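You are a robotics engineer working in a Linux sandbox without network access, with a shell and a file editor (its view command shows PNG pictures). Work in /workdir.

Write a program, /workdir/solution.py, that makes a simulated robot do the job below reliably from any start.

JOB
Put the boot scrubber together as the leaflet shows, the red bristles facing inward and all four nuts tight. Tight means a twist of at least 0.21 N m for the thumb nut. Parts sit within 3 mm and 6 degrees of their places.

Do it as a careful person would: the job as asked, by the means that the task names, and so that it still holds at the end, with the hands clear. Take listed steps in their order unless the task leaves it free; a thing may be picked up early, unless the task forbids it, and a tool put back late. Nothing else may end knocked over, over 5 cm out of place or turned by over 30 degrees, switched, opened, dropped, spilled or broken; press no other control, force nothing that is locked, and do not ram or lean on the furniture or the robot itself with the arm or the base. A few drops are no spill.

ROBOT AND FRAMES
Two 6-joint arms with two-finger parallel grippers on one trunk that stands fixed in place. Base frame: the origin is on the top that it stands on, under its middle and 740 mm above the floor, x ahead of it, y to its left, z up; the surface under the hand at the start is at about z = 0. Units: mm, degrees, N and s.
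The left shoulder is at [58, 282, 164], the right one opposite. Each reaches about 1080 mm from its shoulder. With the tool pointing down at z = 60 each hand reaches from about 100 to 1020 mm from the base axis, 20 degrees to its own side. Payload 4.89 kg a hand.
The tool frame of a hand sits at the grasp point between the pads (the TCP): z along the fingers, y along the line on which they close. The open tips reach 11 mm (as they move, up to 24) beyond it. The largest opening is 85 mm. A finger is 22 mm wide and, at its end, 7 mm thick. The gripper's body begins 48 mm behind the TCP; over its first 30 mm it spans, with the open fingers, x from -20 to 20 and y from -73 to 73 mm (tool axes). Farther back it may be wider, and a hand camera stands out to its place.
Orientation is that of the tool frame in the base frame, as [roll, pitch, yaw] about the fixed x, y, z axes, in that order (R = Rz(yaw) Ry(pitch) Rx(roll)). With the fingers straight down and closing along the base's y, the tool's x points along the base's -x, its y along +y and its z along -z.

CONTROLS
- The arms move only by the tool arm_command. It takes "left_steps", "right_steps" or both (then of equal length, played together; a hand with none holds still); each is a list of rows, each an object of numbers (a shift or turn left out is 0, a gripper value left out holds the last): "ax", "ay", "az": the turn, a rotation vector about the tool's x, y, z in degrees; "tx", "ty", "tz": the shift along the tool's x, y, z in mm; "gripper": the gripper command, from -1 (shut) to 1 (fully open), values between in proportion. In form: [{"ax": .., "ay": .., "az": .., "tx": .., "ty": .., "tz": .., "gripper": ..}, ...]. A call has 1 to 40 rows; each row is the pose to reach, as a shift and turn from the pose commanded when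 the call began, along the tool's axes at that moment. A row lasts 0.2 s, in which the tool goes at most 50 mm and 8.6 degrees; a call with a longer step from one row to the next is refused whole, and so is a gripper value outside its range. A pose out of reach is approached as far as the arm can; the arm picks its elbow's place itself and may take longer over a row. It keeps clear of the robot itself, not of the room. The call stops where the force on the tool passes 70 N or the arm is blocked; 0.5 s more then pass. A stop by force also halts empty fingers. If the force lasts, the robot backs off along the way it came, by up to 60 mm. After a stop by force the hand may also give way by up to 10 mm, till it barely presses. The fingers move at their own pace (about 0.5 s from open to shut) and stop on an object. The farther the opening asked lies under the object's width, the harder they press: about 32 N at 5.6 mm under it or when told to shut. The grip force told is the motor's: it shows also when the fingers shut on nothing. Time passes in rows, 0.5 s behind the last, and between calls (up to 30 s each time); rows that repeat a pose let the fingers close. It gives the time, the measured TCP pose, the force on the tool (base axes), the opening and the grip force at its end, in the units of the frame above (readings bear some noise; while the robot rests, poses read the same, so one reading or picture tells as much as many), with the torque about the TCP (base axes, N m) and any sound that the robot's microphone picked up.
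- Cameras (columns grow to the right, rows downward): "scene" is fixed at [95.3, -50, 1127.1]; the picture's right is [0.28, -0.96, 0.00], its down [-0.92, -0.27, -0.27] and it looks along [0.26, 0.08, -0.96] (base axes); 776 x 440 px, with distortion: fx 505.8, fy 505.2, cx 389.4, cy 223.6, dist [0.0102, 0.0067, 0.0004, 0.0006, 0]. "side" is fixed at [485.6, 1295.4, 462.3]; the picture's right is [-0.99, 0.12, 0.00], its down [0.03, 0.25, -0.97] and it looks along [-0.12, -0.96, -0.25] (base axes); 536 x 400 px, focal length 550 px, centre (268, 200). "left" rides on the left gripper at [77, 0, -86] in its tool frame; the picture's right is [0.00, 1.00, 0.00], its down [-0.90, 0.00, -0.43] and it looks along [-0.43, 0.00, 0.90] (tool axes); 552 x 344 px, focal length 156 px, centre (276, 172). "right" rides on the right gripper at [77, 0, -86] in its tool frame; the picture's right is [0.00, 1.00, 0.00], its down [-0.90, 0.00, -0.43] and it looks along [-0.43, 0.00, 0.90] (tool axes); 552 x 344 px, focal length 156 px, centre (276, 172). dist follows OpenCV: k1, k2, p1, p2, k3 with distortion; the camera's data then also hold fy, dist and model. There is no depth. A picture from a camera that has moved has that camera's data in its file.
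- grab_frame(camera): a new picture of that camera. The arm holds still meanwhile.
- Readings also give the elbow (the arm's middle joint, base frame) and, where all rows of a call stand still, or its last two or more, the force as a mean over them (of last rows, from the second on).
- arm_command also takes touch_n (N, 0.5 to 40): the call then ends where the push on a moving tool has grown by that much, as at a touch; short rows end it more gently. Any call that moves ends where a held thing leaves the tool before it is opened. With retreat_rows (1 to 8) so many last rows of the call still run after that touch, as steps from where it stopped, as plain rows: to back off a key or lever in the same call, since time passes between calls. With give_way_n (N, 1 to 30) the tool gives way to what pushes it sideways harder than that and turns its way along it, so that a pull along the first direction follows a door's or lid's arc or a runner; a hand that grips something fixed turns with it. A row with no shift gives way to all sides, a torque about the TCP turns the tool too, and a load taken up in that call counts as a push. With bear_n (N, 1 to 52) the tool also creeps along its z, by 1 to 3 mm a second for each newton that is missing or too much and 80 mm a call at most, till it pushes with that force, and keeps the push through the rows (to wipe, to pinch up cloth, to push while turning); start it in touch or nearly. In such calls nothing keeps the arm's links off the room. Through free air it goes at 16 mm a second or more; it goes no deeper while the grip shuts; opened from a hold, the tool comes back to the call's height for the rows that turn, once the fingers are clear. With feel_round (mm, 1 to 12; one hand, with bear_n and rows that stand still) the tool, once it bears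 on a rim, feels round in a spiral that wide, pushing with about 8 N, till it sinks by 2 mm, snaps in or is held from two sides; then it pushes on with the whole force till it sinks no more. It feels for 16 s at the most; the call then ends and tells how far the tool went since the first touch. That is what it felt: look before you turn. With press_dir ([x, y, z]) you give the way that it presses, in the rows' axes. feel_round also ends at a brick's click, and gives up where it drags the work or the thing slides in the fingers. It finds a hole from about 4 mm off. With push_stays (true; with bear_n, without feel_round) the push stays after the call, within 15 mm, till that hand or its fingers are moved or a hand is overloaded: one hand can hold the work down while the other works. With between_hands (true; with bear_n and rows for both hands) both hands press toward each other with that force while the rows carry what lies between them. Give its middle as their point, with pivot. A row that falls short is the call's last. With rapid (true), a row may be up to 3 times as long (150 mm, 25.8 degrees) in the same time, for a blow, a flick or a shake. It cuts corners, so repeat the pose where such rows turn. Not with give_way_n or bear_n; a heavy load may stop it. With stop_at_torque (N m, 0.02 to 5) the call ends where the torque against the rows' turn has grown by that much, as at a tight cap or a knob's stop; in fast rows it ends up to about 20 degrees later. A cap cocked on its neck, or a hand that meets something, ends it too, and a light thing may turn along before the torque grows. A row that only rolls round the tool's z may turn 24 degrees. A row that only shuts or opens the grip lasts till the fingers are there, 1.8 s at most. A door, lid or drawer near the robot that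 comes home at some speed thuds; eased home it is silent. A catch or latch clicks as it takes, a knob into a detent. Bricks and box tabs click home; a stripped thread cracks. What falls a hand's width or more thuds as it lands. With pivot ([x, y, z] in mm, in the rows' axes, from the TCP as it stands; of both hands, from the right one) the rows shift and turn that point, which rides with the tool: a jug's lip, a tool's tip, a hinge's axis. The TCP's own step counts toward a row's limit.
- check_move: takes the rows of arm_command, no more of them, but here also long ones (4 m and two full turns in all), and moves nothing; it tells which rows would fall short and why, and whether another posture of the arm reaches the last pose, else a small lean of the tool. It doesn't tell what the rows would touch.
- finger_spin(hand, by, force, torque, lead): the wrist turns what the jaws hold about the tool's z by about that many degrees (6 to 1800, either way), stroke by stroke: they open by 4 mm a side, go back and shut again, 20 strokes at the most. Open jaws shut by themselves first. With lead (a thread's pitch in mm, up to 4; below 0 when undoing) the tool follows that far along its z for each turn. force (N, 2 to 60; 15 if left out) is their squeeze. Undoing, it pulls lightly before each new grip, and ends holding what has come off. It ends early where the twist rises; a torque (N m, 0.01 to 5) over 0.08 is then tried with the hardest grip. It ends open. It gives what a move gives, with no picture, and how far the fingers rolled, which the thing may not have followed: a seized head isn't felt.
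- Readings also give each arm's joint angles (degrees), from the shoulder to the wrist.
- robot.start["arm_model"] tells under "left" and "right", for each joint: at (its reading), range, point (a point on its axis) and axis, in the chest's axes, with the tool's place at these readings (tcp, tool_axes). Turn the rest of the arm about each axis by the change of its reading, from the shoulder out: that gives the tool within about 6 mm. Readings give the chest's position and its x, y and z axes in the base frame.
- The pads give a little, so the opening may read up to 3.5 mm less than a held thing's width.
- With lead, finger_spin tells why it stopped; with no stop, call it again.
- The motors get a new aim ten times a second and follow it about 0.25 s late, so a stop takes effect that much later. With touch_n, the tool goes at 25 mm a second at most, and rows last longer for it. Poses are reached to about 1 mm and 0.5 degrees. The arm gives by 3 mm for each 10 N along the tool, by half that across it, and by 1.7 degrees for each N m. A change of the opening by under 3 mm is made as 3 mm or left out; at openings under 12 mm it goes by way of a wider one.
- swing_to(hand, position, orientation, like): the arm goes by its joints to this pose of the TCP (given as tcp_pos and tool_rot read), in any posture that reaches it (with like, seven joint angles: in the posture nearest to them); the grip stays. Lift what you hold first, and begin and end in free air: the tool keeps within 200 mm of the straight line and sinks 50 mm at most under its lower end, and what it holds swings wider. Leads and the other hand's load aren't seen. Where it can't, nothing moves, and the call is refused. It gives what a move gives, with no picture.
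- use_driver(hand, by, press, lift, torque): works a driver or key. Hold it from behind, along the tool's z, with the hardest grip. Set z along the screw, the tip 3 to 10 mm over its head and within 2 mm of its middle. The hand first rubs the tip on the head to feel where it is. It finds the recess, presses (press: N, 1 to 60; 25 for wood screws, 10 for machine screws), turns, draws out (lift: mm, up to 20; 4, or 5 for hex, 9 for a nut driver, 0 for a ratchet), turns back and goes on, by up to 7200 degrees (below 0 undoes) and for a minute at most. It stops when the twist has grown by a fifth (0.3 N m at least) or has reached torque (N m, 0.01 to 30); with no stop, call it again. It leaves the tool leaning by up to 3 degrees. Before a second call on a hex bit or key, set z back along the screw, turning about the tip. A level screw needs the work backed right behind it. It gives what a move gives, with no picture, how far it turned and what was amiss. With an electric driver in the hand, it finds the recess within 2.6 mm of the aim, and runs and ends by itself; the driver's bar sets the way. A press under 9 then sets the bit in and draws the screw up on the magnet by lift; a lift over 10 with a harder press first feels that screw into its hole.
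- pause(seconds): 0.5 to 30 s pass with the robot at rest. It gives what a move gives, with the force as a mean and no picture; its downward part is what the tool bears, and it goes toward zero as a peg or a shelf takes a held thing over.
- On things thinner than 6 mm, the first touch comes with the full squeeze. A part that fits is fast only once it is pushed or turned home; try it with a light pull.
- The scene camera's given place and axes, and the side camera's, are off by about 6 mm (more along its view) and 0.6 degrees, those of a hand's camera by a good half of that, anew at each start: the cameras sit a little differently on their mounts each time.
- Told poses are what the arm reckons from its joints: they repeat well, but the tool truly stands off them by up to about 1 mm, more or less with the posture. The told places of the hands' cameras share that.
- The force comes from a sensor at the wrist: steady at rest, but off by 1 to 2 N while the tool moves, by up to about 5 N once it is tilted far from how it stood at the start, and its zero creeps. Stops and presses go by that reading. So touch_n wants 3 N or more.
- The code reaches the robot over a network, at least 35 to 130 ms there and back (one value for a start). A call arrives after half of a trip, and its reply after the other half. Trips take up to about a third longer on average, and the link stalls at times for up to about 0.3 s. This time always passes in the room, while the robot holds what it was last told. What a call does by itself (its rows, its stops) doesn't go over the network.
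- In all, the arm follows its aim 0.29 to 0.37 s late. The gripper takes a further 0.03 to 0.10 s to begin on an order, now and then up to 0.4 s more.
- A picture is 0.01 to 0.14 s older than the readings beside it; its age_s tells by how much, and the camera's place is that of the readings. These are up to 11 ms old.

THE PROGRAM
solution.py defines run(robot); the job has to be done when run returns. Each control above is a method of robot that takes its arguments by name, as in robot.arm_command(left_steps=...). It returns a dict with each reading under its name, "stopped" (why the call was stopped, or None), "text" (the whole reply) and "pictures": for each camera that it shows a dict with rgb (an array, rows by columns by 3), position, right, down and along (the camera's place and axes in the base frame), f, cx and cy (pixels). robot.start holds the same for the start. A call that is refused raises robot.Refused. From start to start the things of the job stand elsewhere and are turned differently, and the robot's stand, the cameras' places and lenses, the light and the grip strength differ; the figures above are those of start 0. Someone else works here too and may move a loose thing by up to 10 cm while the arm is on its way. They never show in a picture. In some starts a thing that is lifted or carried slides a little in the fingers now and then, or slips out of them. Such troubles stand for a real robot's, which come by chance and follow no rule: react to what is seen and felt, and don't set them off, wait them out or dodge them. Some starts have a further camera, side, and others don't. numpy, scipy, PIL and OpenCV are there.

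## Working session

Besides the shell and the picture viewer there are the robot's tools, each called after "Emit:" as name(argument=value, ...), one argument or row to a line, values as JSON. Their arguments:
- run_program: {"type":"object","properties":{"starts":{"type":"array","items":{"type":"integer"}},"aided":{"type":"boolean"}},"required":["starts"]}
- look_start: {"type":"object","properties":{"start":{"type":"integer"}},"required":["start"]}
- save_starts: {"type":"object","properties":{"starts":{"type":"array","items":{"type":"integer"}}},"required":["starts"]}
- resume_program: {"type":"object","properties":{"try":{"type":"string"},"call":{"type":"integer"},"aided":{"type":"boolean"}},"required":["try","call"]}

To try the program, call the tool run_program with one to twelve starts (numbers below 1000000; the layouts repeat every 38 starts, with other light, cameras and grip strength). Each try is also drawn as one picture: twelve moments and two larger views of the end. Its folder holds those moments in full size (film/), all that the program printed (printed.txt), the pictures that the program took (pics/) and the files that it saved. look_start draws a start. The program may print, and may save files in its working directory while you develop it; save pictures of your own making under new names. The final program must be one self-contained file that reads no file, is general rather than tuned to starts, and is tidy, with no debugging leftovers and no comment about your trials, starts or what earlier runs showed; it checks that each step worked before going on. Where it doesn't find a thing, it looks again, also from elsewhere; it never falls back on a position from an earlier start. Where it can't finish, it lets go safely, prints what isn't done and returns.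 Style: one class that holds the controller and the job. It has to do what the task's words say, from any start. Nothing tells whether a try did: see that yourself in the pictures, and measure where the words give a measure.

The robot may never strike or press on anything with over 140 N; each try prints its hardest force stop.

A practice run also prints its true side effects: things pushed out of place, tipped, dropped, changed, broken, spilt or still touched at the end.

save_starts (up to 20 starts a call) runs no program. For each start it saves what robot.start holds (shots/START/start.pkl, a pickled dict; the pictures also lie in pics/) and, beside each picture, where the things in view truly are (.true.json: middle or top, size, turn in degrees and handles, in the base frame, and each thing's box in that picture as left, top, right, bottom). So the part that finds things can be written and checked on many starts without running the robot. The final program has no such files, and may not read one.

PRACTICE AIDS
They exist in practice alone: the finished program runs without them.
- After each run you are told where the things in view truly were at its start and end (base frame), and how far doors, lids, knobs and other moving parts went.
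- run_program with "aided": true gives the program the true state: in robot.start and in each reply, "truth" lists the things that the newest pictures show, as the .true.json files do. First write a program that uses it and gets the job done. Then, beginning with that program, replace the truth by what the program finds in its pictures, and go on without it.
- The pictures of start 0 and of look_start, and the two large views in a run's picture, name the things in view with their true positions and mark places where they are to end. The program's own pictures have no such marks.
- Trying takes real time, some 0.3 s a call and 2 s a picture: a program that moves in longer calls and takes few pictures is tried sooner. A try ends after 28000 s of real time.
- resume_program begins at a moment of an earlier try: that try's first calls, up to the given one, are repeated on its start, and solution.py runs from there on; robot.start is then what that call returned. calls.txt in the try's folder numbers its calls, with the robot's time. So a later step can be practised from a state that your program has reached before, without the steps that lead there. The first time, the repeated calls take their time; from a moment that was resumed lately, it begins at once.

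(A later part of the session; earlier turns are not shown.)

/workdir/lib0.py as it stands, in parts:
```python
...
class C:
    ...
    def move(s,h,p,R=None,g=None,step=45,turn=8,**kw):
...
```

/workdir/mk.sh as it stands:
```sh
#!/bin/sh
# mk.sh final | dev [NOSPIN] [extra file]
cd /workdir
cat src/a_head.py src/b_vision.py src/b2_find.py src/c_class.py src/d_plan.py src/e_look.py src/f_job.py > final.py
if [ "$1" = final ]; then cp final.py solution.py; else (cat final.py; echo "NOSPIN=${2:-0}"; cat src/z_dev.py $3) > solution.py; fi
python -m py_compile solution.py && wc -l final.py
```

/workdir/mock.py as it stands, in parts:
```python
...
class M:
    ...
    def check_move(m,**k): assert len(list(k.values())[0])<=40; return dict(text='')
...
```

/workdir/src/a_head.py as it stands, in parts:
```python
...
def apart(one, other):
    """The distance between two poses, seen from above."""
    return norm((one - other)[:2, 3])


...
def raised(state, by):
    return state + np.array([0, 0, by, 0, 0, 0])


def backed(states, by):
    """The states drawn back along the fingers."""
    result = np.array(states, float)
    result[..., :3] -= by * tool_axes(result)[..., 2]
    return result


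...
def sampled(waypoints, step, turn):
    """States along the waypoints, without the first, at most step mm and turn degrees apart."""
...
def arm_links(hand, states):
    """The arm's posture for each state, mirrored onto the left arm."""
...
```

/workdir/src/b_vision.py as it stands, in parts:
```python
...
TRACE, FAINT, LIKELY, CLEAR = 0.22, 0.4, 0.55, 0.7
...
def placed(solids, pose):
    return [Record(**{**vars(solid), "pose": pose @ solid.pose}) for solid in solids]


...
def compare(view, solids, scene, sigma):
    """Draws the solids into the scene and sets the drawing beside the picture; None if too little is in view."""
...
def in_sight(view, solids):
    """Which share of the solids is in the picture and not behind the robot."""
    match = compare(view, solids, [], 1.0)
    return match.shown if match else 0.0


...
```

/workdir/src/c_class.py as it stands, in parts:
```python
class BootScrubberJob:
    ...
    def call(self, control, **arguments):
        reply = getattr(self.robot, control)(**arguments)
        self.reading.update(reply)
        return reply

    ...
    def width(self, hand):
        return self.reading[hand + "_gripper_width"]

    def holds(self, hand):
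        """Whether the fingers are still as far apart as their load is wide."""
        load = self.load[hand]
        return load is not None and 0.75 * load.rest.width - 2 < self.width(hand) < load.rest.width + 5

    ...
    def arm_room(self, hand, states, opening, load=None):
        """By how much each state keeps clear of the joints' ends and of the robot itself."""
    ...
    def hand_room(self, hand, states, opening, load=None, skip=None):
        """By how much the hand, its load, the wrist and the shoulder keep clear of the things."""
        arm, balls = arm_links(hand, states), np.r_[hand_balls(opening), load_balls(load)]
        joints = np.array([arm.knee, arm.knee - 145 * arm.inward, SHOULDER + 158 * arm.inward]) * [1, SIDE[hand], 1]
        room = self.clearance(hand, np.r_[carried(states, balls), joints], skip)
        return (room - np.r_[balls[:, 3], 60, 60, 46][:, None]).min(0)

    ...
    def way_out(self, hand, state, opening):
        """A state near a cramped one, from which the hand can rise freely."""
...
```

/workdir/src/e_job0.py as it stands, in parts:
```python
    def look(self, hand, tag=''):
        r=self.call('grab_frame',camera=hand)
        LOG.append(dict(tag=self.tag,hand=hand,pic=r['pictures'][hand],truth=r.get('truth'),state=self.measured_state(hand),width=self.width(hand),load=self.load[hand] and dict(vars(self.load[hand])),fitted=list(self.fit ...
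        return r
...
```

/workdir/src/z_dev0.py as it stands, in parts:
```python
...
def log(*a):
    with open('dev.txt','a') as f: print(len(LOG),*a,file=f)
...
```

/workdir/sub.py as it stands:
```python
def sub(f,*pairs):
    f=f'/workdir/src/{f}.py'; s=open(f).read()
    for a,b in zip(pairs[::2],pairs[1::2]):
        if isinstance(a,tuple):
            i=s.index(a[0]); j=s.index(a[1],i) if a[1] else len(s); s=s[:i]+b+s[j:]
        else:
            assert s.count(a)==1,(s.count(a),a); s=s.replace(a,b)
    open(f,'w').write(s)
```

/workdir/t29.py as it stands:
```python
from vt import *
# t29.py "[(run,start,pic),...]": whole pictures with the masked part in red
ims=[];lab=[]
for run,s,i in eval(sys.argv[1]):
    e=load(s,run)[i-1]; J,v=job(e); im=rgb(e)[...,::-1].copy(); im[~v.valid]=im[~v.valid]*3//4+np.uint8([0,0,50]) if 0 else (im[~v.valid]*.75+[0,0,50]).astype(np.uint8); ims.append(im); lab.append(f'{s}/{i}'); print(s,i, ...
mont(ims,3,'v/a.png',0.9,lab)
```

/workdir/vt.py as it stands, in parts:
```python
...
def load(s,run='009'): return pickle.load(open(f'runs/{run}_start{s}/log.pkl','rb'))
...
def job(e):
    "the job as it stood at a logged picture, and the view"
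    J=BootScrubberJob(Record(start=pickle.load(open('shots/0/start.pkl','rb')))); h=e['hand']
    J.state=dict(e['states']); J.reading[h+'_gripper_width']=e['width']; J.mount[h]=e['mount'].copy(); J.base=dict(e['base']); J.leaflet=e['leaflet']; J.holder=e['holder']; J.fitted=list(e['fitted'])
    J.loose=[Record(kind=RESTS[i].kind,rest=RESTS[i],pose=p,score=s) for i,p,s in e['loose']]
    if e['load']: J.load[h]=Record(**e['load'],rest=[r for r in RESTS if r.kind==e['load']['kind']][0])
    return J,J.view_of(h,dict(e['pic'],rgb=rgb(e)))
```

```bash
cd /workdir && python t29.py "[('020',99,92),('020',99,97),('020',99,98)]"; sed -n '/^9[3-9] /p' runs/020_start99/dev.txt | cut -c1-170; awk '$2>1185 && $2<1226' runs/020_start99/calls.txt | cut -c1-120; python - <<'E'
from vt import *
L=load(99,'020')
for i in (92,97,98,99):
    e=L[i-1]; print(i,e['state'].round(1),e['states']['left'].round(),[(t['name'][:5],np.round(t['centre'],1),t['yaw'],t['tilt']) for t in e['truth'] if t['name'][:4] in('boot','leaf')], arm_links('right',e['state'][None]).knee.round(), arm_links('right',e['state'][None]).slack)
E
```

```text
99 92 follow_load [425. -27. 170.  50.   0.   0.]
99 97 follow_load [461. 169. 170.  80.   0.   0.]
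99 98 sits [458. 162. 167.  79.   0.   0.]
93 999 shows right <> [ 426.5  -26.8  105.5 -100.2] 6.00 False -> True d 0.5 like 0.85
93 999 insert right (100 58 105.50 0) -> True 
93 1072 TEXT finger_spin fingers rolled: 1070.0 | strokes: 7
93 1145 TEXT finger_spin fingers rolled: 1070.0 | strokes: 7
93 1164 TEXT finger_spin fingers rolled: 27.0 | strokes: 2 | stopped: the twist at the wrist rose to the torque asked for
93 1166 tighten right (100 58 105.50 0) -> True 
93 1166 fit thumb nut (100 58 105.50 0) -> None 
94 1171 review 170 0.4s + -
94 1171 inspect right <thu11 [ 579 -284   10] 0 0.00> 75.00 -> <thu11 [ 578 -284   10] 0 0.90> true [0.  0.3 0.4] tilt 0 yaw -15.0
95 1175 shows right <> [ 578.  -284.3    0.1    0. ] 3.50 False -> True d 0.4 like 0.89
96 1185 pick right <thu11 [ 578 -284   10] 0 0.90> (-100 58 105.50 0) -> True [ 578. -285.   97.   75.    0.   -0.] w 32.8 direct True
97 1191 follow_load right -> <> slid [-0.  0. -0.] 0.0 w 32.8 true [-0.5  0.1 -0.7] tilt 0 yaw -10.0
97 1191 base_stayed right <> -> True d 2.9 like 0.66
97 1214 TEXT arm_command the right tool went since the first touch: [-0.2, -0.6, -0.6]
97 1214 lower_in right (-100 58 105.50 0) 4 -> True proud -0.4 force [6.0, 19.6, 14.6]
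97 1217 SHORT [-2.6 -5.8 -9.3  0.  -1.3  0.6] [461. 167. 176.  79.   2.  -0.]
98 1218 shows right <> [ 461.8  170.1  105.5 -100.2] 6.00 False -> True d 0.5 like 0.88
98 1218 insert right (-100 58 105.50 0) -> True 
98 1291 TEXT finger_spin fingers rolled: 1090.0 | strokes: 7
98 1373 TEXT finger_spin fingers rolled: 1032.0 | strokes: 8 | stopped: the twist at the wrist rose to the torque asked for
98 1374 tighten right (-100 58 105.50 0) -> True 
98 1374 fit thumb nut (-100 58 105.50 0) -> None 
99 1380 review 170 0.2s + -
99 1380 inspect right <thu11 [ 179 -264   10] 0 0.00> -90.00 -> <thu11 [ 180 -265   10] 0 0.88> true [-0.5 -0.4  0.4] tilt 0 yaw 52.0
566 1185.6 s arm_command
567 1186.1 s check_move
568 1187.3 s arm_command
569 1190.5 s arm_command
570 1191.7 s pause
571 1191.9 s grab_frame
572 1194.5 s arm_command
573 1196.2 s arm_command
574 1214.1 s arm_command
575 1216.1 s arm_command
576 1217.5 s arm_command
577 1218.7 s pause
578 1218.9 s grab_frame
579 1219.3 s check_move
580 1221.0 s arm_command
581 1222.2 s pause
582 1223.2 s arm_command
583 1224.7 s arm_command
92 [425.4 -26.9 170.1  50.1   0.1   0.1] [200. 860. 230.   0.   0.   0.] [('boot ', array([366.,  85.,  57.]), -100.0, 0), ('leafl', array([646.,  12., 133.]), -92.0, 0)] [[341.  81. 412.]] [94.92]
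97 [461.4 169.4 169.6  80.    0.2   0. ] [200. 860. 230.   0.   0.   0.] [('boot ', array([366.,  84.,  57.]), -100.0, 0)] [[390. -98. 411.]] [62.97]
98 [458.1 161.6 167.2  79.2   0.3   0.4] [200. 860. 230.   0.   0.   0.] [('boot ', array([366.,  85.,  57.]), -100.0, 0)] [[388. -90. 409.]] [64.88]
99 [ 179.9 -222.2  108.8  -90.1   -0.    -0.1] [200. 860. 230.   0.   0.   0.] [('boot ', array([366.,  85.,  57.]), -100.0, 0)] [[ 88. 262. 351.]] [23.97]
```

View /workdir/v/a.png

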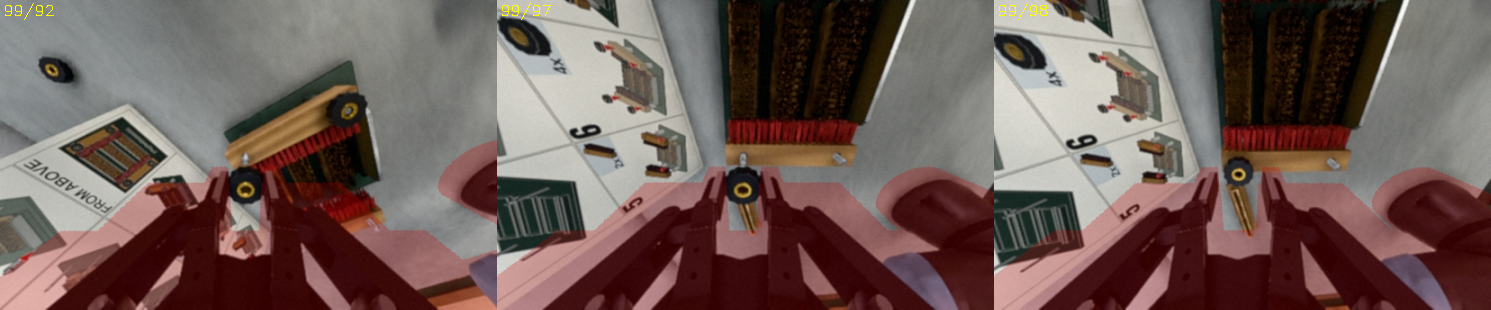

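```bash
cd /workdir && python - <<'E'
from sub import sub
sub('b2_find',
 '''and how they look."""
    match = compare(view, solids, [], 1.0)
''','''and how they look; None if they are hidden."""
    match = compare(view, solids, [], 1.0)
    if match is None:
        return None
''')
sub('c_class',
 '''        reply = getattr(self.robot, control)(**arguments)
''','''        """Runs a control of the robot; a refused call counts as one that was stopped."""
        try:
            reply = getattr(self.robot, control)(**arguments)
        except self.robot.Refused as refusal:
            reply = {"stopped": f"refused: {refusal}", "text": "refused"}
''',
 '''            if "would fall short" not in self.robot.check_move(**{hand + "_steps": rows})["text"]:
''','''            verdict = self.call("check_move", **{hand + "_steps": rows})["text"]
            if verdict != "refused" and "would fall short" not in verdict:
''')
sub('e_look','in_sight(view, placed(model, pose)) < 0.3','in_sight(view, placed(model, pose)) < CLEAR')
sub('f_job',
 '''            self.move(hand, backed(self.state[hand], 50))
''','''            clear = backed(self.state[hand], 50)
            cramped = self.arm_room(hand, clear[None], self.width(hand), load)[0] < 5
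            self.move(hand, self.way_out(hand, self.state[hand], self.width(hand)) if cramped else clear)
''',
 'if self.holds(hand) and load.kind != "mud plate":','if self.holds(hand) and load.kind != "mud plate" and load.imprint:',
 'abs(reply["fingers rolled"])','abs(reply.get("fingers rolled", 0.0))',
 'except (RuntimeError, self.robot.Refused) as trouble:','except Exception as trouble:')
sub('z_dev',"        if control=='grab_frame':","        if control=='check_move' and r['text']!='refused': return r\n        if r['text']=='refused': log('REFUSED',control,r['stopped']); return r\n        if control=='grab_frame':",
 "def run(robot):","""for n in ('assemble','withdraw'):
    def g(self,f=getattr(Dev,n)):
        try: f(self)
        except Exception: log('CRASH',traceback.format_exc()); raise
    setattr(Dev,n,g)
def run(robot):""")
E
grep -n "check_move" -A8 mock.py | head -30; cat > t31.py <<'E'
from vt import *
for s,i in ((103,29),(103,38),(106,33),(107,33),(99,37)):
    e=load(s,'020')[i-1]; J,v=job(e); h=e['hand']; ld=J.load[h]; st=raised(e['state'],20)
    J.loose=[p for p in J.loose if apart(p.pose,v.tool@ld.held)>10]
    w=J.way_out(h,st,e['width']); P=np.r_[[st],sampled([st,w],15,5)]; print(s,i,(w-st).round()[:3],J.arm_room(h,P,e['width'],ld).round(),J.hand_room(h,P,e['width'],ld).round())
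E
python t31.py
```

```text
44:    def check_move(m,**k): assert len(list(k.values())[0])<=40; return dict(text='')
45-run(M())
103 29 [ 25. -43.  50.] [ 5. 16. 25. 25. 28. 32.] [30. 28. 24. 25. 25. 27.]
103 38 [50.  0. 50.] [20. 25. 28. 31. 33. 36.] [24. 33. 35. 39. 41. 38.]
106 33 [ 55. -95.  30.] [22. 20. 20. 24. 30. 36. 45. 55. 67.] [46. 49. 53. 56. 58. 58. 60. 65. 71.]
107 33 [ 95. -55.  30.] [ -8.   6.  19.  33.  47.  61.  75.  89. 103.] [118. 110. 102.  94.  88.  84.  81.  80.  82.]
99 37 [ 95. -55.  30.] [10. 21. 28. 34. 39. 44. 49. 53. 57.] [71. 65. 56. 46. 37. 30. 30. 31. 34.]
```

```bash
cd /workdir && ./mk.sh dev 0 && python mock.py 33 2>&1 | tail -5 && N=8 python ev.py m 33 | cut -c1-200 | tail -12
```

```text
1473 final.py
Stopped: 'text'. Not fitted: 3 x sole brush, 1 x mud plate, 4 x spacer sleeve, 2 x side brush, 4 x thumb nut.
== m33
0 8 CRASH Traceback (most recent call last):
KeyError: 'text'
0 11 END 0 cpu 2
```

```bash
cd /workdir && sed -i "s/r\['text'\]!='refused'/r.get('text')!='refused'/; s/if r\['text'\]=='refused'/if r.get('text')=='refused'/" src/z_dev.py && ./mk.sh dev 0 && python mock.py 33 2>&1 | tail -5 && N=8 python ev.py m 33 | cut -c1-200 | tail -12
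```

```text
1473 final.py
== m33
84 400 set_aside R -> True
93 449 set_aside R -> True
98 474 END 14 cpu 52
```

Emit:
run_program(
  starts=[111,112,113,115,116,119,120,121,123,124,126,147],
  aided=true,
)

```text
start 111: the program ran to its end; ended at 1492 s after 698 calls; force stops 0; side effects: none; picture: runs/021_start111/film.png
truly, at the start (base frame, mm): boot scrubber base middle [202.0, 71.0, 57.0], turned -92.0 degrees; sole brush middle [183.0, 349.0, 23.0], turned 83.0 degrees; sole brush middle [268.0, 320.0, 23.0], turned -94.0 degrees; sole brush middle [386.0, 235.0, 23.0], turned -98.0 degrees; mud plate middle [454.0, 223.0, 32.0], turned -93.0 degrees; side brush middle [163.0, -165.0, 18.0], turned 138.0 degrees; side brush middle [344.0, -172.0, 18.0], turned -119.0 degrees; spacer sleeve middle [423.0, 443.0, 23.0], turned -105.0 degrees; spacer sleeve middle [313.0, 494.0, 23.0], turned -119.0 degrees; spacer sleeve middle [378.0, 385.0, 23.0], turned 5.0 degrees; spacer sleeve middle [562.0, 363.0, 23.0], turned -98.0 degrees; thumb nut middle [359.0, 112.0, 10.0], turned 93.0 degrees; thumb nut middle [237.0, -438.0, 10.0], turned -142.0 degrees; thumb nut middle [277.0, -333.0, 10.0], turned 126.0 degrees; thumb nut middle [433.0, -296.0, 10.0], turned 175.0 degrees; slotted holder middle [454.0, 223.0, 12.0], turned -93.0 degrees
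truly, at the end (base frame, mm): boot scrubber base middle [201.0, 70.0, 57.0], turned -92.0 degrees; sole brush middle [222.0, 70.0, 39.0], turned 88.0 degrees; sole brush middle [164.0, 72.0, 39.0], turned -93.0 degrees; sole brush middle [280.0, 67.0, 39.0], turned -92.0 degrees; mud plate middle [115.0, 73.0, 42.0], turned -92.0 degrees; side brush middle [226.0, 157.0, 80.0], turned -92.0 degrees; side brush middle [219.0, -18.0, 80.0], turned 88.0 degrees; spacer sleeve middle [168.0, 172.0, 39.0], turned -116.0 degrees; spacer sleeve middle [159.0, -28.0, 39.0], turned -117.0 degrees; spacer sleeve middle [284.0, 168.0, 39.0], turned 3.0 degrees; spacer sleeve middle [275.0, -32.0, 39.0], turned -101.0 degrees; thumb nut middle [275.0, -33.0, 107.0], turned 61.0 degrees; thumb nut middle [167.0, 172.0, 107.0], turned -167.0 degrees; thumb nut middle [283.0, 167.0, 107.0], turned 100.0 degrees; thumb nut middle [159.0, -28.0, 107.0], turned 136.0 degrees

start 112: the program ran to its end; ended at 1386 s after 630 calls; force stops 0; side effects: none; picture: runs/021_start112/film.png
truly, at the start (base frame, mm): boot scrubber base middle [315.0, -9.0, 57.0], turned 168.0 degrees; sole brush middle [180.0, 213.0, 23.0], turned 59.0 degrees; sole brush middle [219.0, 406.0, 23.0], turned -55.0 degrees; sole brush middle [415.0, 235.0, 23.0], turned -90.0 degrees; mud plate middle [485.0, 278.0, 32.0], turned -102.0 degrees; side brush middle [421.0, -202.0, 18.0], turned -92.0 degrees; side brush middle [539.0, -301.0, 18.0], turned -79.0 degrees; spacer sleeve middle [289.0, 233.0, 23.0], turned -64.0 degrees; spacer sleeve middle [304.0, 306.0, 23.0], turned -102.0 degrees; spacer sleeve middle [342.0, 258.0, 23.0], turned -108.0 degrees; spacer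 sleeve middle [529.0, 426.0, 23.0], turned 171.0 degrees; thumb nut middle [383.0, -360.0, 10.0], turned -168.0 degrees; thumb nut middle [267.0, -302.0, 10.0], turned 165.0 degrees; thumb nut middle [330.0, -283.0, 10.0], turned -57.0 degrees; thumb nut middle [239.0, -384.0, 10.0], turned -95.0 degrees; leaflet middle [643.0, 12.0, 133.0], turned -90.0 degrees
truly, at the end (base frame, mm): boot scrubber base middle [314.0, -10.0, 57.0], turned 168.0 degrees; sole brush middle [322.0, 26.0, 39.0], turned -12.0 degrees; sole brush middle [310.0, -30.0, 39.0], turned -13.0 degrees; sole brush middle [297.0, -86.0, 39.0], turned -13.0 degrees; mud plate middle [332.0, 73.0, 42.0], turned -12.0 degrees; side brush middle [396.0, -48.0, 80.0], turned 168.0 degrees; side brush middle [224.0, -12.0, 80.0], turned -12.0 degrees; spacer sleeve middle [421.0, 5.0, 39.0], turned -63.0 degrees; spacer sleeve middle [225.0, 48.0, 39.0], turned -99.0 degrees; spacer sleeve middle [395.0, -109.0, 39.0], turned -106.0 degrees; spacer sleeve middle [200.0, -65.0, 39.0], turned 175.0 degrees; thumb nut middle [200.0, -65.0, 107.0], turned 167.0 degrees; thumb nut middle [395.0, -108.0, 107.0], turned 153.0 degrees; thumb nut middle [225.0, 48.0, 107.0], turned 36.0 degrees; thumb nut middle [420.0, 5.0, 107.0], turned -107.0 degrees

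start 113: the program ran to its end; ended at 1516 s after 709 calls; force stops 0; side effects: none; picture: runs/021_start113/film.png
truly, at the start (base frame, mm): boot scrubber base middle [389.0, -144.0, 57.0], turned -97.0 degrees; sole brush middle [225.0, 145.0, 23.0], turned 75.0 degrees; sole brush middle [612.0, 140.0, 23.0], turned 65.0 degrees; sole brush middle [144.0, 275.0, 23.0], turned -17.0 degrees; mud plate middle [438.0, 183.0, 32.0], turned -115.0 degrees; side brush middle [259.0, -540.0, 18.0], turned -144.0 degrees; side brush middle [422.0, -478.0, 18.0], turned 35.0 degrees; spacer sleeve middle [226.0, 22.0, 23.0], turned -98.0 degrees; spacer sleeve middle [542.0, 345.0, 23.0], turned -159.0 degrees; spacer sleeve middle [328.0, 133.0, 23.0], turned 39.0 degrees; spacer sleeve middle [355.0, 208.0, 23.0], turned 49.0 degrees; thumb nut middle [269.0, -331.0, 10.0], turned -126.0 degrees; thumb nut middle [178.0, -416.0, 10.0], turned 62.0 degrees; thumb nut middle [185.0, -259.0, 10.0], turned -62.0 degrees; thumb nut middle [389.0, -343.0, 10.0], turned 4.0 degrees; leaflet middle [644.0, -198.0, 133.0], turned -93.0 degrees
truly, at the end (base frame, mm): boot scrubber base middle [388.0, -144.0, 57.0], turned -97.0 degrees; sole brush middle [351.0, -139.0, 39.0], turned 83.0 degrees; sole brush middle [466.0, -152.0, 39.0], turned 83.0 degrees; sole brush middle [409.0, -147.0, 39.0], turned -96.0 degrees; mud plate middle [303.0, -134.0, 42.0], turned -96.0 degrees; side brush middle [418.0, -59.0, 80.0], turned -96.0 degrees; side brush middle [399.0, -233.0, 80.0], turned 83.0 degrees; spacer sleeve middle [455.0, -252.0, 39.0], turned -108.0 degrees; spacer sleeve middle [478.0, -54.0, 39.0], turned -165.0 degrees;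 spacer sleeve middle [362.0, -41.0, 39.0], turned 32.0 degrees; spacer sleeve middle [340.0, -239.0, 39.0], turned 48.0 degrees; thumb nut middle [362.0, -40.0, 107.0], turned -154.0 degrees; thumb nut middle [339.0, -239.0, 107.0], turned 34.0 degrees; thumb nut middle [477.0, -53.0, 107.0], turned -80.0 degrees; thumb nut middle [455.0, -252.0, 107.0], turned -16.0 degrees

start 115: the program ran to its end; ended at 1395 s after 666 calls; force stops 0; side effects: none; picture: runs/021_start115/film.png
truly, at the start (base frame, mm): boot scrubber base middle [351.0, 13.0, 57.0], turned -90.0 degrees; sole brush middle [218.0, 269.0, 23.0], turned 38.0 degrees; sole brush middle [329.0, 242.0, 23.0], turned -99.0 degrees; sole brush middle [428.0, 227.0, 23.0], turned -104.0 degrees; mud plate middle [506.0, 237.0, 32.0], turned -90.0 degrees; side brush middle [409.0, -205.0, 18.0], turned -89.0 degrees; side brush middle [408.0, -346.0, 18.0], turned -118.0 degrees; spacer sleeve middle [516.0, 87.0, 23.0], turned 129.0 degrees; spacer sleeve middle [464.0, 361.0, 23.0], turned 72.0 degrees; spacer sleeve middle [470.0, 411.0, 23.0], turned 127.0 degrees; spacer sleeve middle [343.0, 448.0, 23.0], turned 60.0 degrees; thumb nut middle [534.0, -381.0, 10.0], turned -34.0 degrees; thumb nut middle [271.0, -268.0, 10.0], turned 72.0 degrees; thumb nut middle [162.0, -103.0, 10.0], turned -74.0 degrees; thumb nut middle [234.0, -391.0, 10.0], turned -45.0 degrees; leaflet middle [654.0, -94.0, 133.0], turned -90.0 degrees
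truly, at the end (base frame, mm): boot scrubber base middle [350.0, 13.0, 57.0], turned -90.0 degrees; sole brush middle [371.0, 13.0, 39.0], turned 90.0 degrees; sole brush middle [428.0, 13.0, 39.0], turned -90.0 degrees; sole brush middle [313.0, 13.0, 39.0], turned -90.0 degrees; mud plate middle [265.0, 13.0, 42.0], turned -90.0 degrees; side brush middle [371.0, -75.0, 80.0], turned 90.0 degrees; side brush middle [371.0, 101.0, 80.0], turned -90.0 degrees; spacer sleeve middle [313.0, 112.0, 39.0], turned 129.0 degrees; spacer sleeve middle [428.0, -87.0, 39.0], turned -67.0 degrees; spacer sleeve middle [314.0, -87.0, 39.0], turned 126.0 degrees; spacer sleeve middle [429.0, 113.0, 39.0], turned 68.0 degrees; thumb nut middle [429.0, -87.0, 107.0], turned -59.0 degrees; thumb nut middle [429.0, 113.0, 107.0], turned 59.0 degrees; thumb nut middle [313.0, -87.0, 107.0], turned -104.0 degrees; thumb nut middle [313.0, 113.0, 107.0], turned -58.0 degrees

start 116: the program ran to its end; ended at 1405 s after 673 calls; force stops 0; side effects: none; picture: runs/021_start116/film.png
truly, at the start (base frame, mm): boot scrubber base middle [402.0, 194.0, 57.0], turned -95.0 degrees; sole brush middle [275.0, 435.0, 23.0], turned -90.0 degrees; sole brush middle [131.0, 576.0, 23.0], turned 153.0 degrees; sole brush middle [377.0, 379.0, 23.0], turned -170.0 degrees; mud plate middle [489.0, 454.0, 32.0], turned -90.0 degrees; side brush middle [383.0, 1.0, 18.0], turned -89.0 degrees; side brush middle [376.0, -86.0, 18.0], turned -78.0 degrees; spacer sleeve middle [559.0, 541.0, 23.0], turned 167.0 degrees; spacer sleeve middle [354.0, 517.0, 23.0], turned 143.0 degrees; spacer sleeve middle [357.0, 565.0, 23.0], turned 107.0 degrees; spacer sleeve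 middle [167.0, 352.0, 23.0], turned -69.0 degrees; thumb nut middle [169.0, 66.0, 10.0], turned 53.0 degrees; thumb nut middle [372.0, -220.0, 10.0], turned -162.0 degrees; thumb nut middle [543.0, -143.0, 10.0], turned 63.0 degrees; thumb nut middle [180.0, -72.0, 10.0], turned -173.0 degrees; leaflet middle [639.0, 110.0, 133.0], turned -90.0 degrees
truly, at the end (base frame, mm): boot scrubber base middle [401.0, 194.0, 57.0], turned -95.0 degrees; sole brush middle [364.0, 198.0, 39.0], turned -95.0 degrees; sole brush middle [421.0, 191.0, 39.0], turned -95.0 degrees; sole brush middle [479.0, 187.0, 39.0], turned -95.0 degrees; mud plate middle [316.0, 201.0, 42.0], turned -95.0 degrees; side brush middle [413.0, 104.0, 80.0], turned 85.0 degrees; side brush middle [431.0, 280.0, 80.0], turned -95.0 degrees; spacer sleeve middle [488.0, 287.0, 39.0], turned 151.0 degrees; spacer sleeve middle [354.0, 98.0, 39.0], turned 140.0 degrees; spacer sleeve middle [470.0, 87.0, 39.0], turned 108.0 degrees; spacer sleeve middle [374.0, 297.0, 39.0], turned -73.0 degrees; thumb nut middle [355.0, 98.0, 107.0], turned 23.0 degrees; thumb nut middle [489.0, 286.0, 107.0], turned 164.0 degrees; thumb nut middle [373.0, 297.0, 107.0], turned 31.0 degrees; thumb nut middle [470.0, 87.0, 107.0], turned 156.0 degrees

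start 119: the program ran to its end; ended at 1334 s after 562 calls; force stops 0; side effects: none; picture: runs/021_start119/film.png
truly, at the start (base frame, mm): boot scrubber base middle [361.0, 192.0, 57.0], turned -84.0 degrees; sole brush middle [318.0, 533.0, 23.0], turned -91.0 degrees; sole brush middle [417.0, 463.0, 23.0], turned 92.0 degrees; sole brush middle [261.0, 668.0, 23.0], turned -169.0 degrees; mud plate middle [486.0, 478.0, 32.0], turned -98.0 degrees; side brush middle [386.0, 12.0, 18.0], turned -91.0 degrees; side brush middle [374.0, -94.0, 18.0], turned -92.0 degrees; spacer sleeve middle [560.0, 421.0, 23.0], turned -1.0 degrees; spacer sleeve middle [365.0, 712.0, 23.0], turned -91.0 degrees; spacer sleeve middle [226.0, 441.0, 23.0], turned -156.0 degrees; spacer sleeve middle [584.0, 555.0, 23.0], turned 155.0 degrees; thumb nut middle [130.0, -57.0, 10.0], turned 144.0 degrees; thumb nut middle [493.0, -119.0, 10.0], turned -10.0 degrees; thumb nut middle [231.0, -127.0, 10.0], turned -142.0 degrees; thumb nut middle [130.0, 90.0, 10.0], turned -97.0 degrees; leaflet middle [646.0, 152.0, 133.0], turned -88.0 degrees
truly, at the end (base frame, mm): boot scrubber base middle [360.0, 193.0, 57.0], turned -84.0 degrees; sole brush middle [438.0, 201.0, 39.0], turned -84.0 degrees; sole brush middle [380.0, 194.0, 39.0], turned 96.0 degrees; sole brush middle [323.0, 189.0, 39.0], turned -84.0 degrees; mud plate middle [275.0, 185.0, 42.0], turned -85.0 degrees; side brush middle [389.0, 107.0, 80.0], turned 96.0 degrees; side brush middle [373.0, 282.0, 80.0], turned -84.0 degrees; spacer sleeve middle [333.0, 89.0, 39.0], turned 5.0 degrees; spacer sleeve middle [428.0, 299.0, 39.0], turned -86.0 degrees; spacer sleeve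 middle [313.0, 288.0, 39.0], turned 179.0 degrees; spacer sleeve middle [449.0, 100.0, 39.0], turned 162.0 degrees; thumb nut middle [448.0, 101.0, 107.0], turned 139.0 degrees; thumb nut middle [429.0, 300.0, 107.0], turned -28.0 degrees; thumb nut middle [313.0, 288.0, 107.0], turned -159.0 degrees; thumb nut middle [333.0, 89.0, 107.0], turned -109.0 degrees

start 120: the program ran to its end; ended at 1563 s after 737 calls; force stops 0; side effects: none; picture: runs/021_start120/film.png
truly, at the start (base frame, mm): boot scrubber base middle [394.0, -28.0, 57.0], turned -98.0 degrees; sole brush middle [114.0, 186.0, 23.0], turned 2.0 degrees; sole brush middle [283.0, 201.0, 23.0], turned -81.0 degrees; sole brush middle [638.0, 322.0, 23.0], turned -166.0 degrees; mud plate middle [426.0, 236.0, 32.0], turned -106.0 degrees; side brush middle [470.0, -501.0, 18.0], turned 74.0 degrees; side brush middle [411.0, -327.0, 18.0], turned -11.0 degrees; spacer sleeve middle [333.0, 340.0, 23.0], turned 46.0 degrees; spacer sleeve middle [361.0, 391.0, 23.0], turned -91.0 degrees; spacer sleeve middle [532.0, 177.0, 23.0], turned 47.0 degrees; spacer sleeve middle [144.0, 283.0, 23.0], turned 61.0 degrees; thumb nut middle [500.0, -243.0, 10.0], turned 70.0 degrees; thumb nut middle [161.0, -318.0, 10.0], turned -104.0 degrees; thumb nut middle [325.0, -245.0, 10.0], turned -118.0 degrees; thumb nut middle [329.0, -340.0, 10.0], turned -24.0 degrees; leaflet middle [645.0, -79.0, 133.0], turned -90.0 degrees
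truly, at the end (base frame, mm): boot scrubber base middle [393.0, -28.0, 57.0], turned -98.0 degrees; sole brush middle [356.0, -23.0, 39.0], turned 82.0 degrees; sole brush middle [471.0, -39.0, 39.0], turned -98.0 degrees; sole brush middle [413.0, -30.0, 39.0], turned -98.0 degrees; mud plate middle [308.0, -16.0, 42.0], turned -98.0 degrees; side brush middle [401.0, -118.0, 80.0], turned 82.0 degrees; side brush middle [426.0, 56.0, 80.0], turned -98.0 degrees; spacer sleeve middle [457.0, -139.0, 39.0], turned 61.0 degrees; spacer sleeve middle [342.0, -121.0, 39.0], turned -74.0 degrees; spacer sleeve middle [485.0, 59.0, 39.0], turned 43.0 degrees; spacer sleeve middle [370.0, 76.0, 39.0], turned 59.0 degrees; thumb nut middle [341.0, -122.0, 107.0], turned 62.0 degrees; thumb nut middle [370.0, 76.0, 107.0], turned -28.0 degrees; thumb nut middle [456.0, -138.0, 107.0], turned -80.0 degrees; thumb nut middle [485.0, 59.0, 107.0], turned -38.0 degrees

start 121: the program ran to its end; ended at 1410 s after 595 calls; force stops 0; side effects: none; picture: runs/021_start121/film.png
truly, at the start (base frame, mm): boot scrubber base middle [391.0, -105.0, 57.0], turned -96.0 degrees; sole brush middle [224.0, 153.0, 23.0], turned -10.0 degrees; sole brush middle [388.0, 180.0, 23.0], turned -90.0 degrees; sole brush middle [206.0, 323.0, 23.0], turned -74.0 degrees; mud plate middle [573.0, 139.0, 32.0], turned -59.0 degrees; side brush middle [403.0, -296.0, 18.0], turned -91.0 degrees; side brush middle [417.0, -382.0, 18.0], turned -99.0 degrees; spacer sleeve middle [290.0, 226.0, 23.0], turned 30.0 degrees; spacer sleeve middle [274.0, 346.0, 23.0], turned -119.0 degrees; spacer sleeve middle [476.0, 397.0, 23.0], turned -114.0 degrees; spacer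 sleeve middle [484.0, 273.0, 23.0], turned 127.0 degrees; thumb nut middle [157.0, -189.0, 10.0], turned -109.0 degrees; thumb nut middle [253.0, -390.0, 10.0], turned -7.0 degrees; thumb nut middle [304.0, -509.0, 10.0], turned 9.0 degrees; thumb nut middle [426.0, -497.0, 10.0], turned 124.0 degrees; leaflet middle [636.0, -195.0, 133.0], turned -91.0 degrees
truly, at the end (base frame, mm): boot scrubber base middle [390.0, -106.0, 57.0], turned -96.0 degrees; sole brush middle [468.0, -114.0, 39.0], turned 84.0 degrees; sole brush middle [353.0, -102.0, 39.0], turned -96.0 degrees; sole brush middle [410.0, -107.0, 39.0], turned -96.0 degrees; mud plate middle [305.0, -97.0, 42.0], turned -96.0 degrees; side brush middle [420.0, -21.0, 80.0], turned -96.0 degrees; side brush middle [402.0, -196.0, 80.0], turned 84.0 degrees; spacer sleeve middle [479.0, -15.0, 39.0], turned 15.0 degrees; spacer sleeve middle [364.0, -3.0, 39.0], turned -118.0 degrees; spacer sleeve middle [342.0, -202.0, 39.0], turned -119.0 degrees; spacer sleeve middle [458.0, -214.0, 39.0], turned 119.0 degrees; thumb nut middle [479.0, -15.0, 107.0], turned -103.0 degrees; thumb nut middle [364.0, -2.0, 107.0], turned -31.0 degrees; thumb nut middle [457.0, -214.0, 107.0], turned 61.0 degrees; thumb nut middle [342.0, -201.0, 107.0], turned 93.0 degrees

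start 123: the program ran to its end; ended at 1506 s after 734 calls; force stops 0; side effects: none; picture: runs/021_start123/film.png
truly, at the start (base frame, mm): boot scrubber base middle [230.0, 1.0, 57.0], turned 13.0 degrees; sole brush middle [166.0, 199.0, 23.0], turned -20.0 degrees; sole brush middle [514.0, 394.0, 23.0], turned -168.0 degrees; sole brush middle [316.0, 223.0, 23.0], turned -97.0 degrees; mud plate middle [390.0, 235.0, 32.0], turned -90.0 degrees; side brush middle [315.0, -193.0, 18.0], turned -91.0 degrees; side brush middle [328.0, -281.0, 18.0], turned -79.0 degrees; spacer sleeve middle [177.0, 419.0, 23.0], turned 58.0 degrees; spacer sleeve middle [243.0, 291.0, 23.0], turned -70.0 degrees; spacer sleeve middle [276.0, 384.0, 23.0], turned 84.0 degrees; spacer sleeve middle [483.0, 304.0, 23.0], turned 178.0 degrees; thumb nut middle [139.0, -208.0, 10.0], turned -155.0 degrees; thumb nut middle [229.0, -425.0, 10.0], turned 129.0 degrees; thumb nut middle [458.0, -342.0, 10.0], turned 13.0 degrees; thumb nut middle [77.0, -195.0, 10.0], turned 89.0 degrees; leaflet middle [535.0, -52.0, 133.0], turned -87.0 degrees
truly, at the end (base frame, mm): boot scrubber base middle [230.0, 1.0, 57.0], turned 13.0 degrees; sole brush middle [238.0, -36.0, 39.0], turned 13.0 degrees; sole brush middle [224.0, 21.0, 39.0], turned -167.0 degrees; sole brush middle [211.0, 77.0, 39.0], turned -167.0 degrees; mud plate middle [250.0, -82.0, 42.0], turned -167.0 degrees; side brush middle [311.0, 41.0, 80.0], turned -167.0 degrees; side brush middle [139.0, 1.0, 80.0], turned 13.0 degrees; spacer sleeve middle [310.0, 100.0, 39.0], turned 51.0 degrees; spacer sleeve middle [115.0, 54.0, 39.0], turned -84.0 degrees; spacer sleeve middle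 [141.0, -58.0, 39.0], turned 98.0 degrees; spacer sleeve middle [336.0, -12.0, 39.0], turned -173.0 degrees; thumb nut middle [114.0, 55.0, 107.0], turned 178.0 degrees; thumb nut middle [141.0, -58.0, 107.0], turned 102.0 degrees; thumb nut middle [335.0, -13.0, 107.0], turned -3.0 degrees; thumb nut middle [309.0, 100.0, 107.0], turned 66.0 degrees; leaflet middle [535.0, -52.0, 133.0], turned -87.0 degrees

start 124: the program ran to its end; ended at 1426 s after 632 calls; force stops 1, the hardest at 70 N; side effects: none; picture: runs/021_start124/film.png
truly, at the start (base frame, mm): boot scrubber base middle [190.0, 154.0, 57.0], turned -96.0 degrees; sole brush middle [155.0, 578.0, 23.0], turned -55.0 degrees; sole brush middle [357.0, 592.0, 23.0], turned 131.0 degrees; sole brush middle [286.0, 426.0, 23.0], turned 94.0 degrees; mud plate middle [456.0, 435.0, 32.0], turned -67.0 degrees; side brush middle [416.0, 25.0, 18.0], turned -86.0 degrees; side brush middle [438.0, -64.0, 18.0], turned 99.0 degrees; spacer sleeve middle [493.0, 615.0, 23.0], turned 126.0 degrees; spacer sleeve middle [362.0, 495.0, 23.0], turned -153.0 degrees; spacer sleeve middle [537.0, 470.0, 23.0], turned 21.0 degrees; spacer sleeve middle [421.0, 296.0, 23.0], turned 5.0 degrees; thumb nut middle [110.0, -78.0, 10.0], turned -124.0 degrees; thumb nut middle [313.0, -50.0, 10.0], turned 125.0 degrees; thumb nut middle [253.0, -52.0, 10.0], turned 5.0 degrees; thumb nut middle [367.0, -203.0, 10.0], turned 160.0 degrees; leaflet middle [647.0, 121.0, 133.0], turned -91.0 degrees
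truly, at the end (base frame, mm): boot scrubber base middle [203.0, 128.0, 57.0], turned -93.0 degrees; sole brush middle [224.0, 127.0, 39.0], turned -93.0 degrees; sole brush middle [282.0, 124.0, 39.0], turned 87.0 degrees; sole brush middle [166.0, 130.0, 39.0], turned 87.0 degrees; mud plate middle [118.0, 133.0, 42.0], turned -93.0 degrees; side brush middle [220.0, 39.0, 80.0], turned 87.0 degrees; side brush middle [228.0, 215.0, 80.0], turned -93.0 degrees; spacer sleeve middle [288.0, 224.0, 39.0], turned 122.0 degrees; spacer sleeve middle [160.0, 30.0, 39.0], turned -162.0 degrees; spacer sleeve middle [276.0, 23.0, 39.0], turned 19.0 degrees; spacer sleeve middle [171.0, 230.0, 39.0], turned 2.0 degrees; thumb nut middle [287.0, 224.0, 107.0], turned -162.0 degrees; thumb nut middle [161.0, 30.0, 107.0], turned 105.0 degrees; thumb nut middle [276.0, 24.0, 107.0], turned -30.0 degrees; thumb nut middle [171.0, 230.0, 107.0], turned 136.0 degrees

start 126: the program ran to its end; ended at 1434 s after 652 calls; force stops 0; side effects: none; picture: runs/021_start126/film.png
truly, at the start (base frame, mm): boot scrubber base middle [356.0, -21.0, 57.0], turned -87.0 degrees; sole brush middle [213.0, 263.0, 23.0], turned -100.0 degrees; sole brush middle [565.0, 334.0, 23.0], turned -77.0 degrees; sole brush middle [366.0, 197.0, 23.0], turned 22.0 degrees; mud plate middle [490.0, 247.0, 32.0], turned -89.0 degrees; side brush middle [430.0, -198.0, 18.0], turned -90.0 degrees; side brush middle [421.0, -280.0, 18.0], turned -93.0 degrees; spacer sleeve middle [344.0, 310.0, 23.0], turned -166.0 degrees; spacer sleeve middle [378.0, 420.0, 23.0], turned -26.0 degrees; spacer sleeve middle [430.0, 318.0, 23.0], turned -125.0 degrees; spacer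 sleeve middle [239.0, 432.0, 23.0], turned 95.0 degrees; thumb nut middle [396.0, -397.0, 10.0], turned 24.0 degrees; thumb nut middle [281.0, -230.0, 10.0], turned 0.0 degrees; thumb nut middle [158.0, -297.0, 10.0], turned 61.0 degrees; thumb nut middle [191.0, -83.0, 10.0], turned 36.0 degrees; leaflet middle [623.0, -174.0, 133.0], turned -90.0 degrees
truly, at the end (base frame, mm): boot scrubber base middle [355.0, -21.0, 57.0], turned -88.0 degrees; sole brush middle [375.0, -20.0, 39.0], turned -87.0 degrees; sole brush middle [318.0, -22.0, 39.0], turned -88.0 degrees; sole brush middle [433.0, -17.0, 39.0], turned 93.0 degrees; mud plate middle [270.0, -25.0, 42.0], turned -88.0 degrees; side brush middle [373.0, 68.0, 80.0], turned -88.0 degrees; side brush middle [379.0, -108.0, 80.0], turned 92.0 degrees; spacer sleeve middle [438.0, -118.0, 39.0], turned -155.0 degrees; spacer sleeve middle [322.0, -123.0, 39.0], turned -39.0 degrees; spacer sleeve middle [430.0, 82.0, 39.0], turned 118.0 degrees; spacer sleeve middle [313.0, 78.0, 39.0], turned 100.0 degrees; thumb nut middle [429.0, 82.0, 107.0], turned 24.0 degrees; thumb nut middle [322.0, -123.0, 107.0], turned -24.0 degrees; thumb nut middle [314.0, 77.0, 107.0], turned 148.0 degrees; thumb nut middle [438.0, -118.0, 107.0], turned 9.0 degrees

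start 147: the program ran to its end; ended at 1342 s after 604 calls; force stops 0; side effects: none; picture: runs/021_start147/film.png
truly, at the start (base frame, mm): boot scrubber base middle [384.0, -128.0, 57.0], turned -79.0 degrees; sole brush middle [362.0, 364.0, 23.0], turned 96.0 degrees; sole brush middle [634.0, 125.0, 23.0], turned -91.0 degrees; sole brush middle [316.0, 167.0, 23.0], turned 179.0 degrees; mud plate middle [490.0, 118.0, 32.0], turned -88.0 degrees; side brush middle [434.0, -372.0, 18.0], turned -98.0 degrees; side brush middle [444.0, -467.0, 18.0], turned -93.0 degrees; spacer sleeve middle [117.0, 228.0, 23.0], turned 74.0 degrees; spacer sleeve middle [184.0, 244.0, 23.0], turned 150.0 degrees; spacer sleeve middle [114.0, 74.0, 23.0], turned 175.0 degrees; spacer sleeve middle [306.0, 70.0, 23.0], turned -65.0 degrees; thumb nut middle [177.0, -217.0, 10.0], turned 123.0 degrees; thumb nut middle [287.0, -551.0, 10.0], turned -49.0 degrees; thumb nut middle [272.0, -431.0, 10.0], turned -176.0 degrees; thumb nut middle [148.0, -333.0, 10.0], turned -157.0 degrees; slotted holder middle [490.0, 118.0, 12.0], turned -88.0 degrees
truly, at the end (base frame, mm): boot scrubber base middle [383.0, -128.0, 57.0], turned -79.0 degrees; sole brush middle [347.0, -136.0, 39.0], turned 101.0 degrees; sole brush middle [404.0, -125.0, 39.0], turned -79.0 degrees; sole brush middle [461.0, -114.0, 39.0], turned 101.0 degrees; mud plate middle [299.0, -145.0, 42.0], turned -79.0 degrees; side brush middle [386.0, -38.0, 80.0], turned -79.0 degrees; side brush middle [420.0, -211.0, 80.0], turned 101.0 degrees; spacer sleeve middle [441.0, -16.0, 39.0], turned 63.0 degrees; spacer sleeve middle [327.0, -37.0, 39.0], turned 155.0 degrees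; spacer sleeve middle [479.0, -212.0, 39.0], turned 170.0 degrees; spacer sleeve middle [366.0, -234.0, 39.0], turned -68.0 degrees; thumb nut middle [479.0, -212.0, 107.0], turned 93.0 degrees; thumb nut middle [365.0, -234.0, 107.0], turned -65.0 degrees; thumb nut middle [441.0, -15.0, 107.0], turned 160.0 degrees; thumb nut middle [327.0, -37.0, 107.0], turned 178.0 degrees
```

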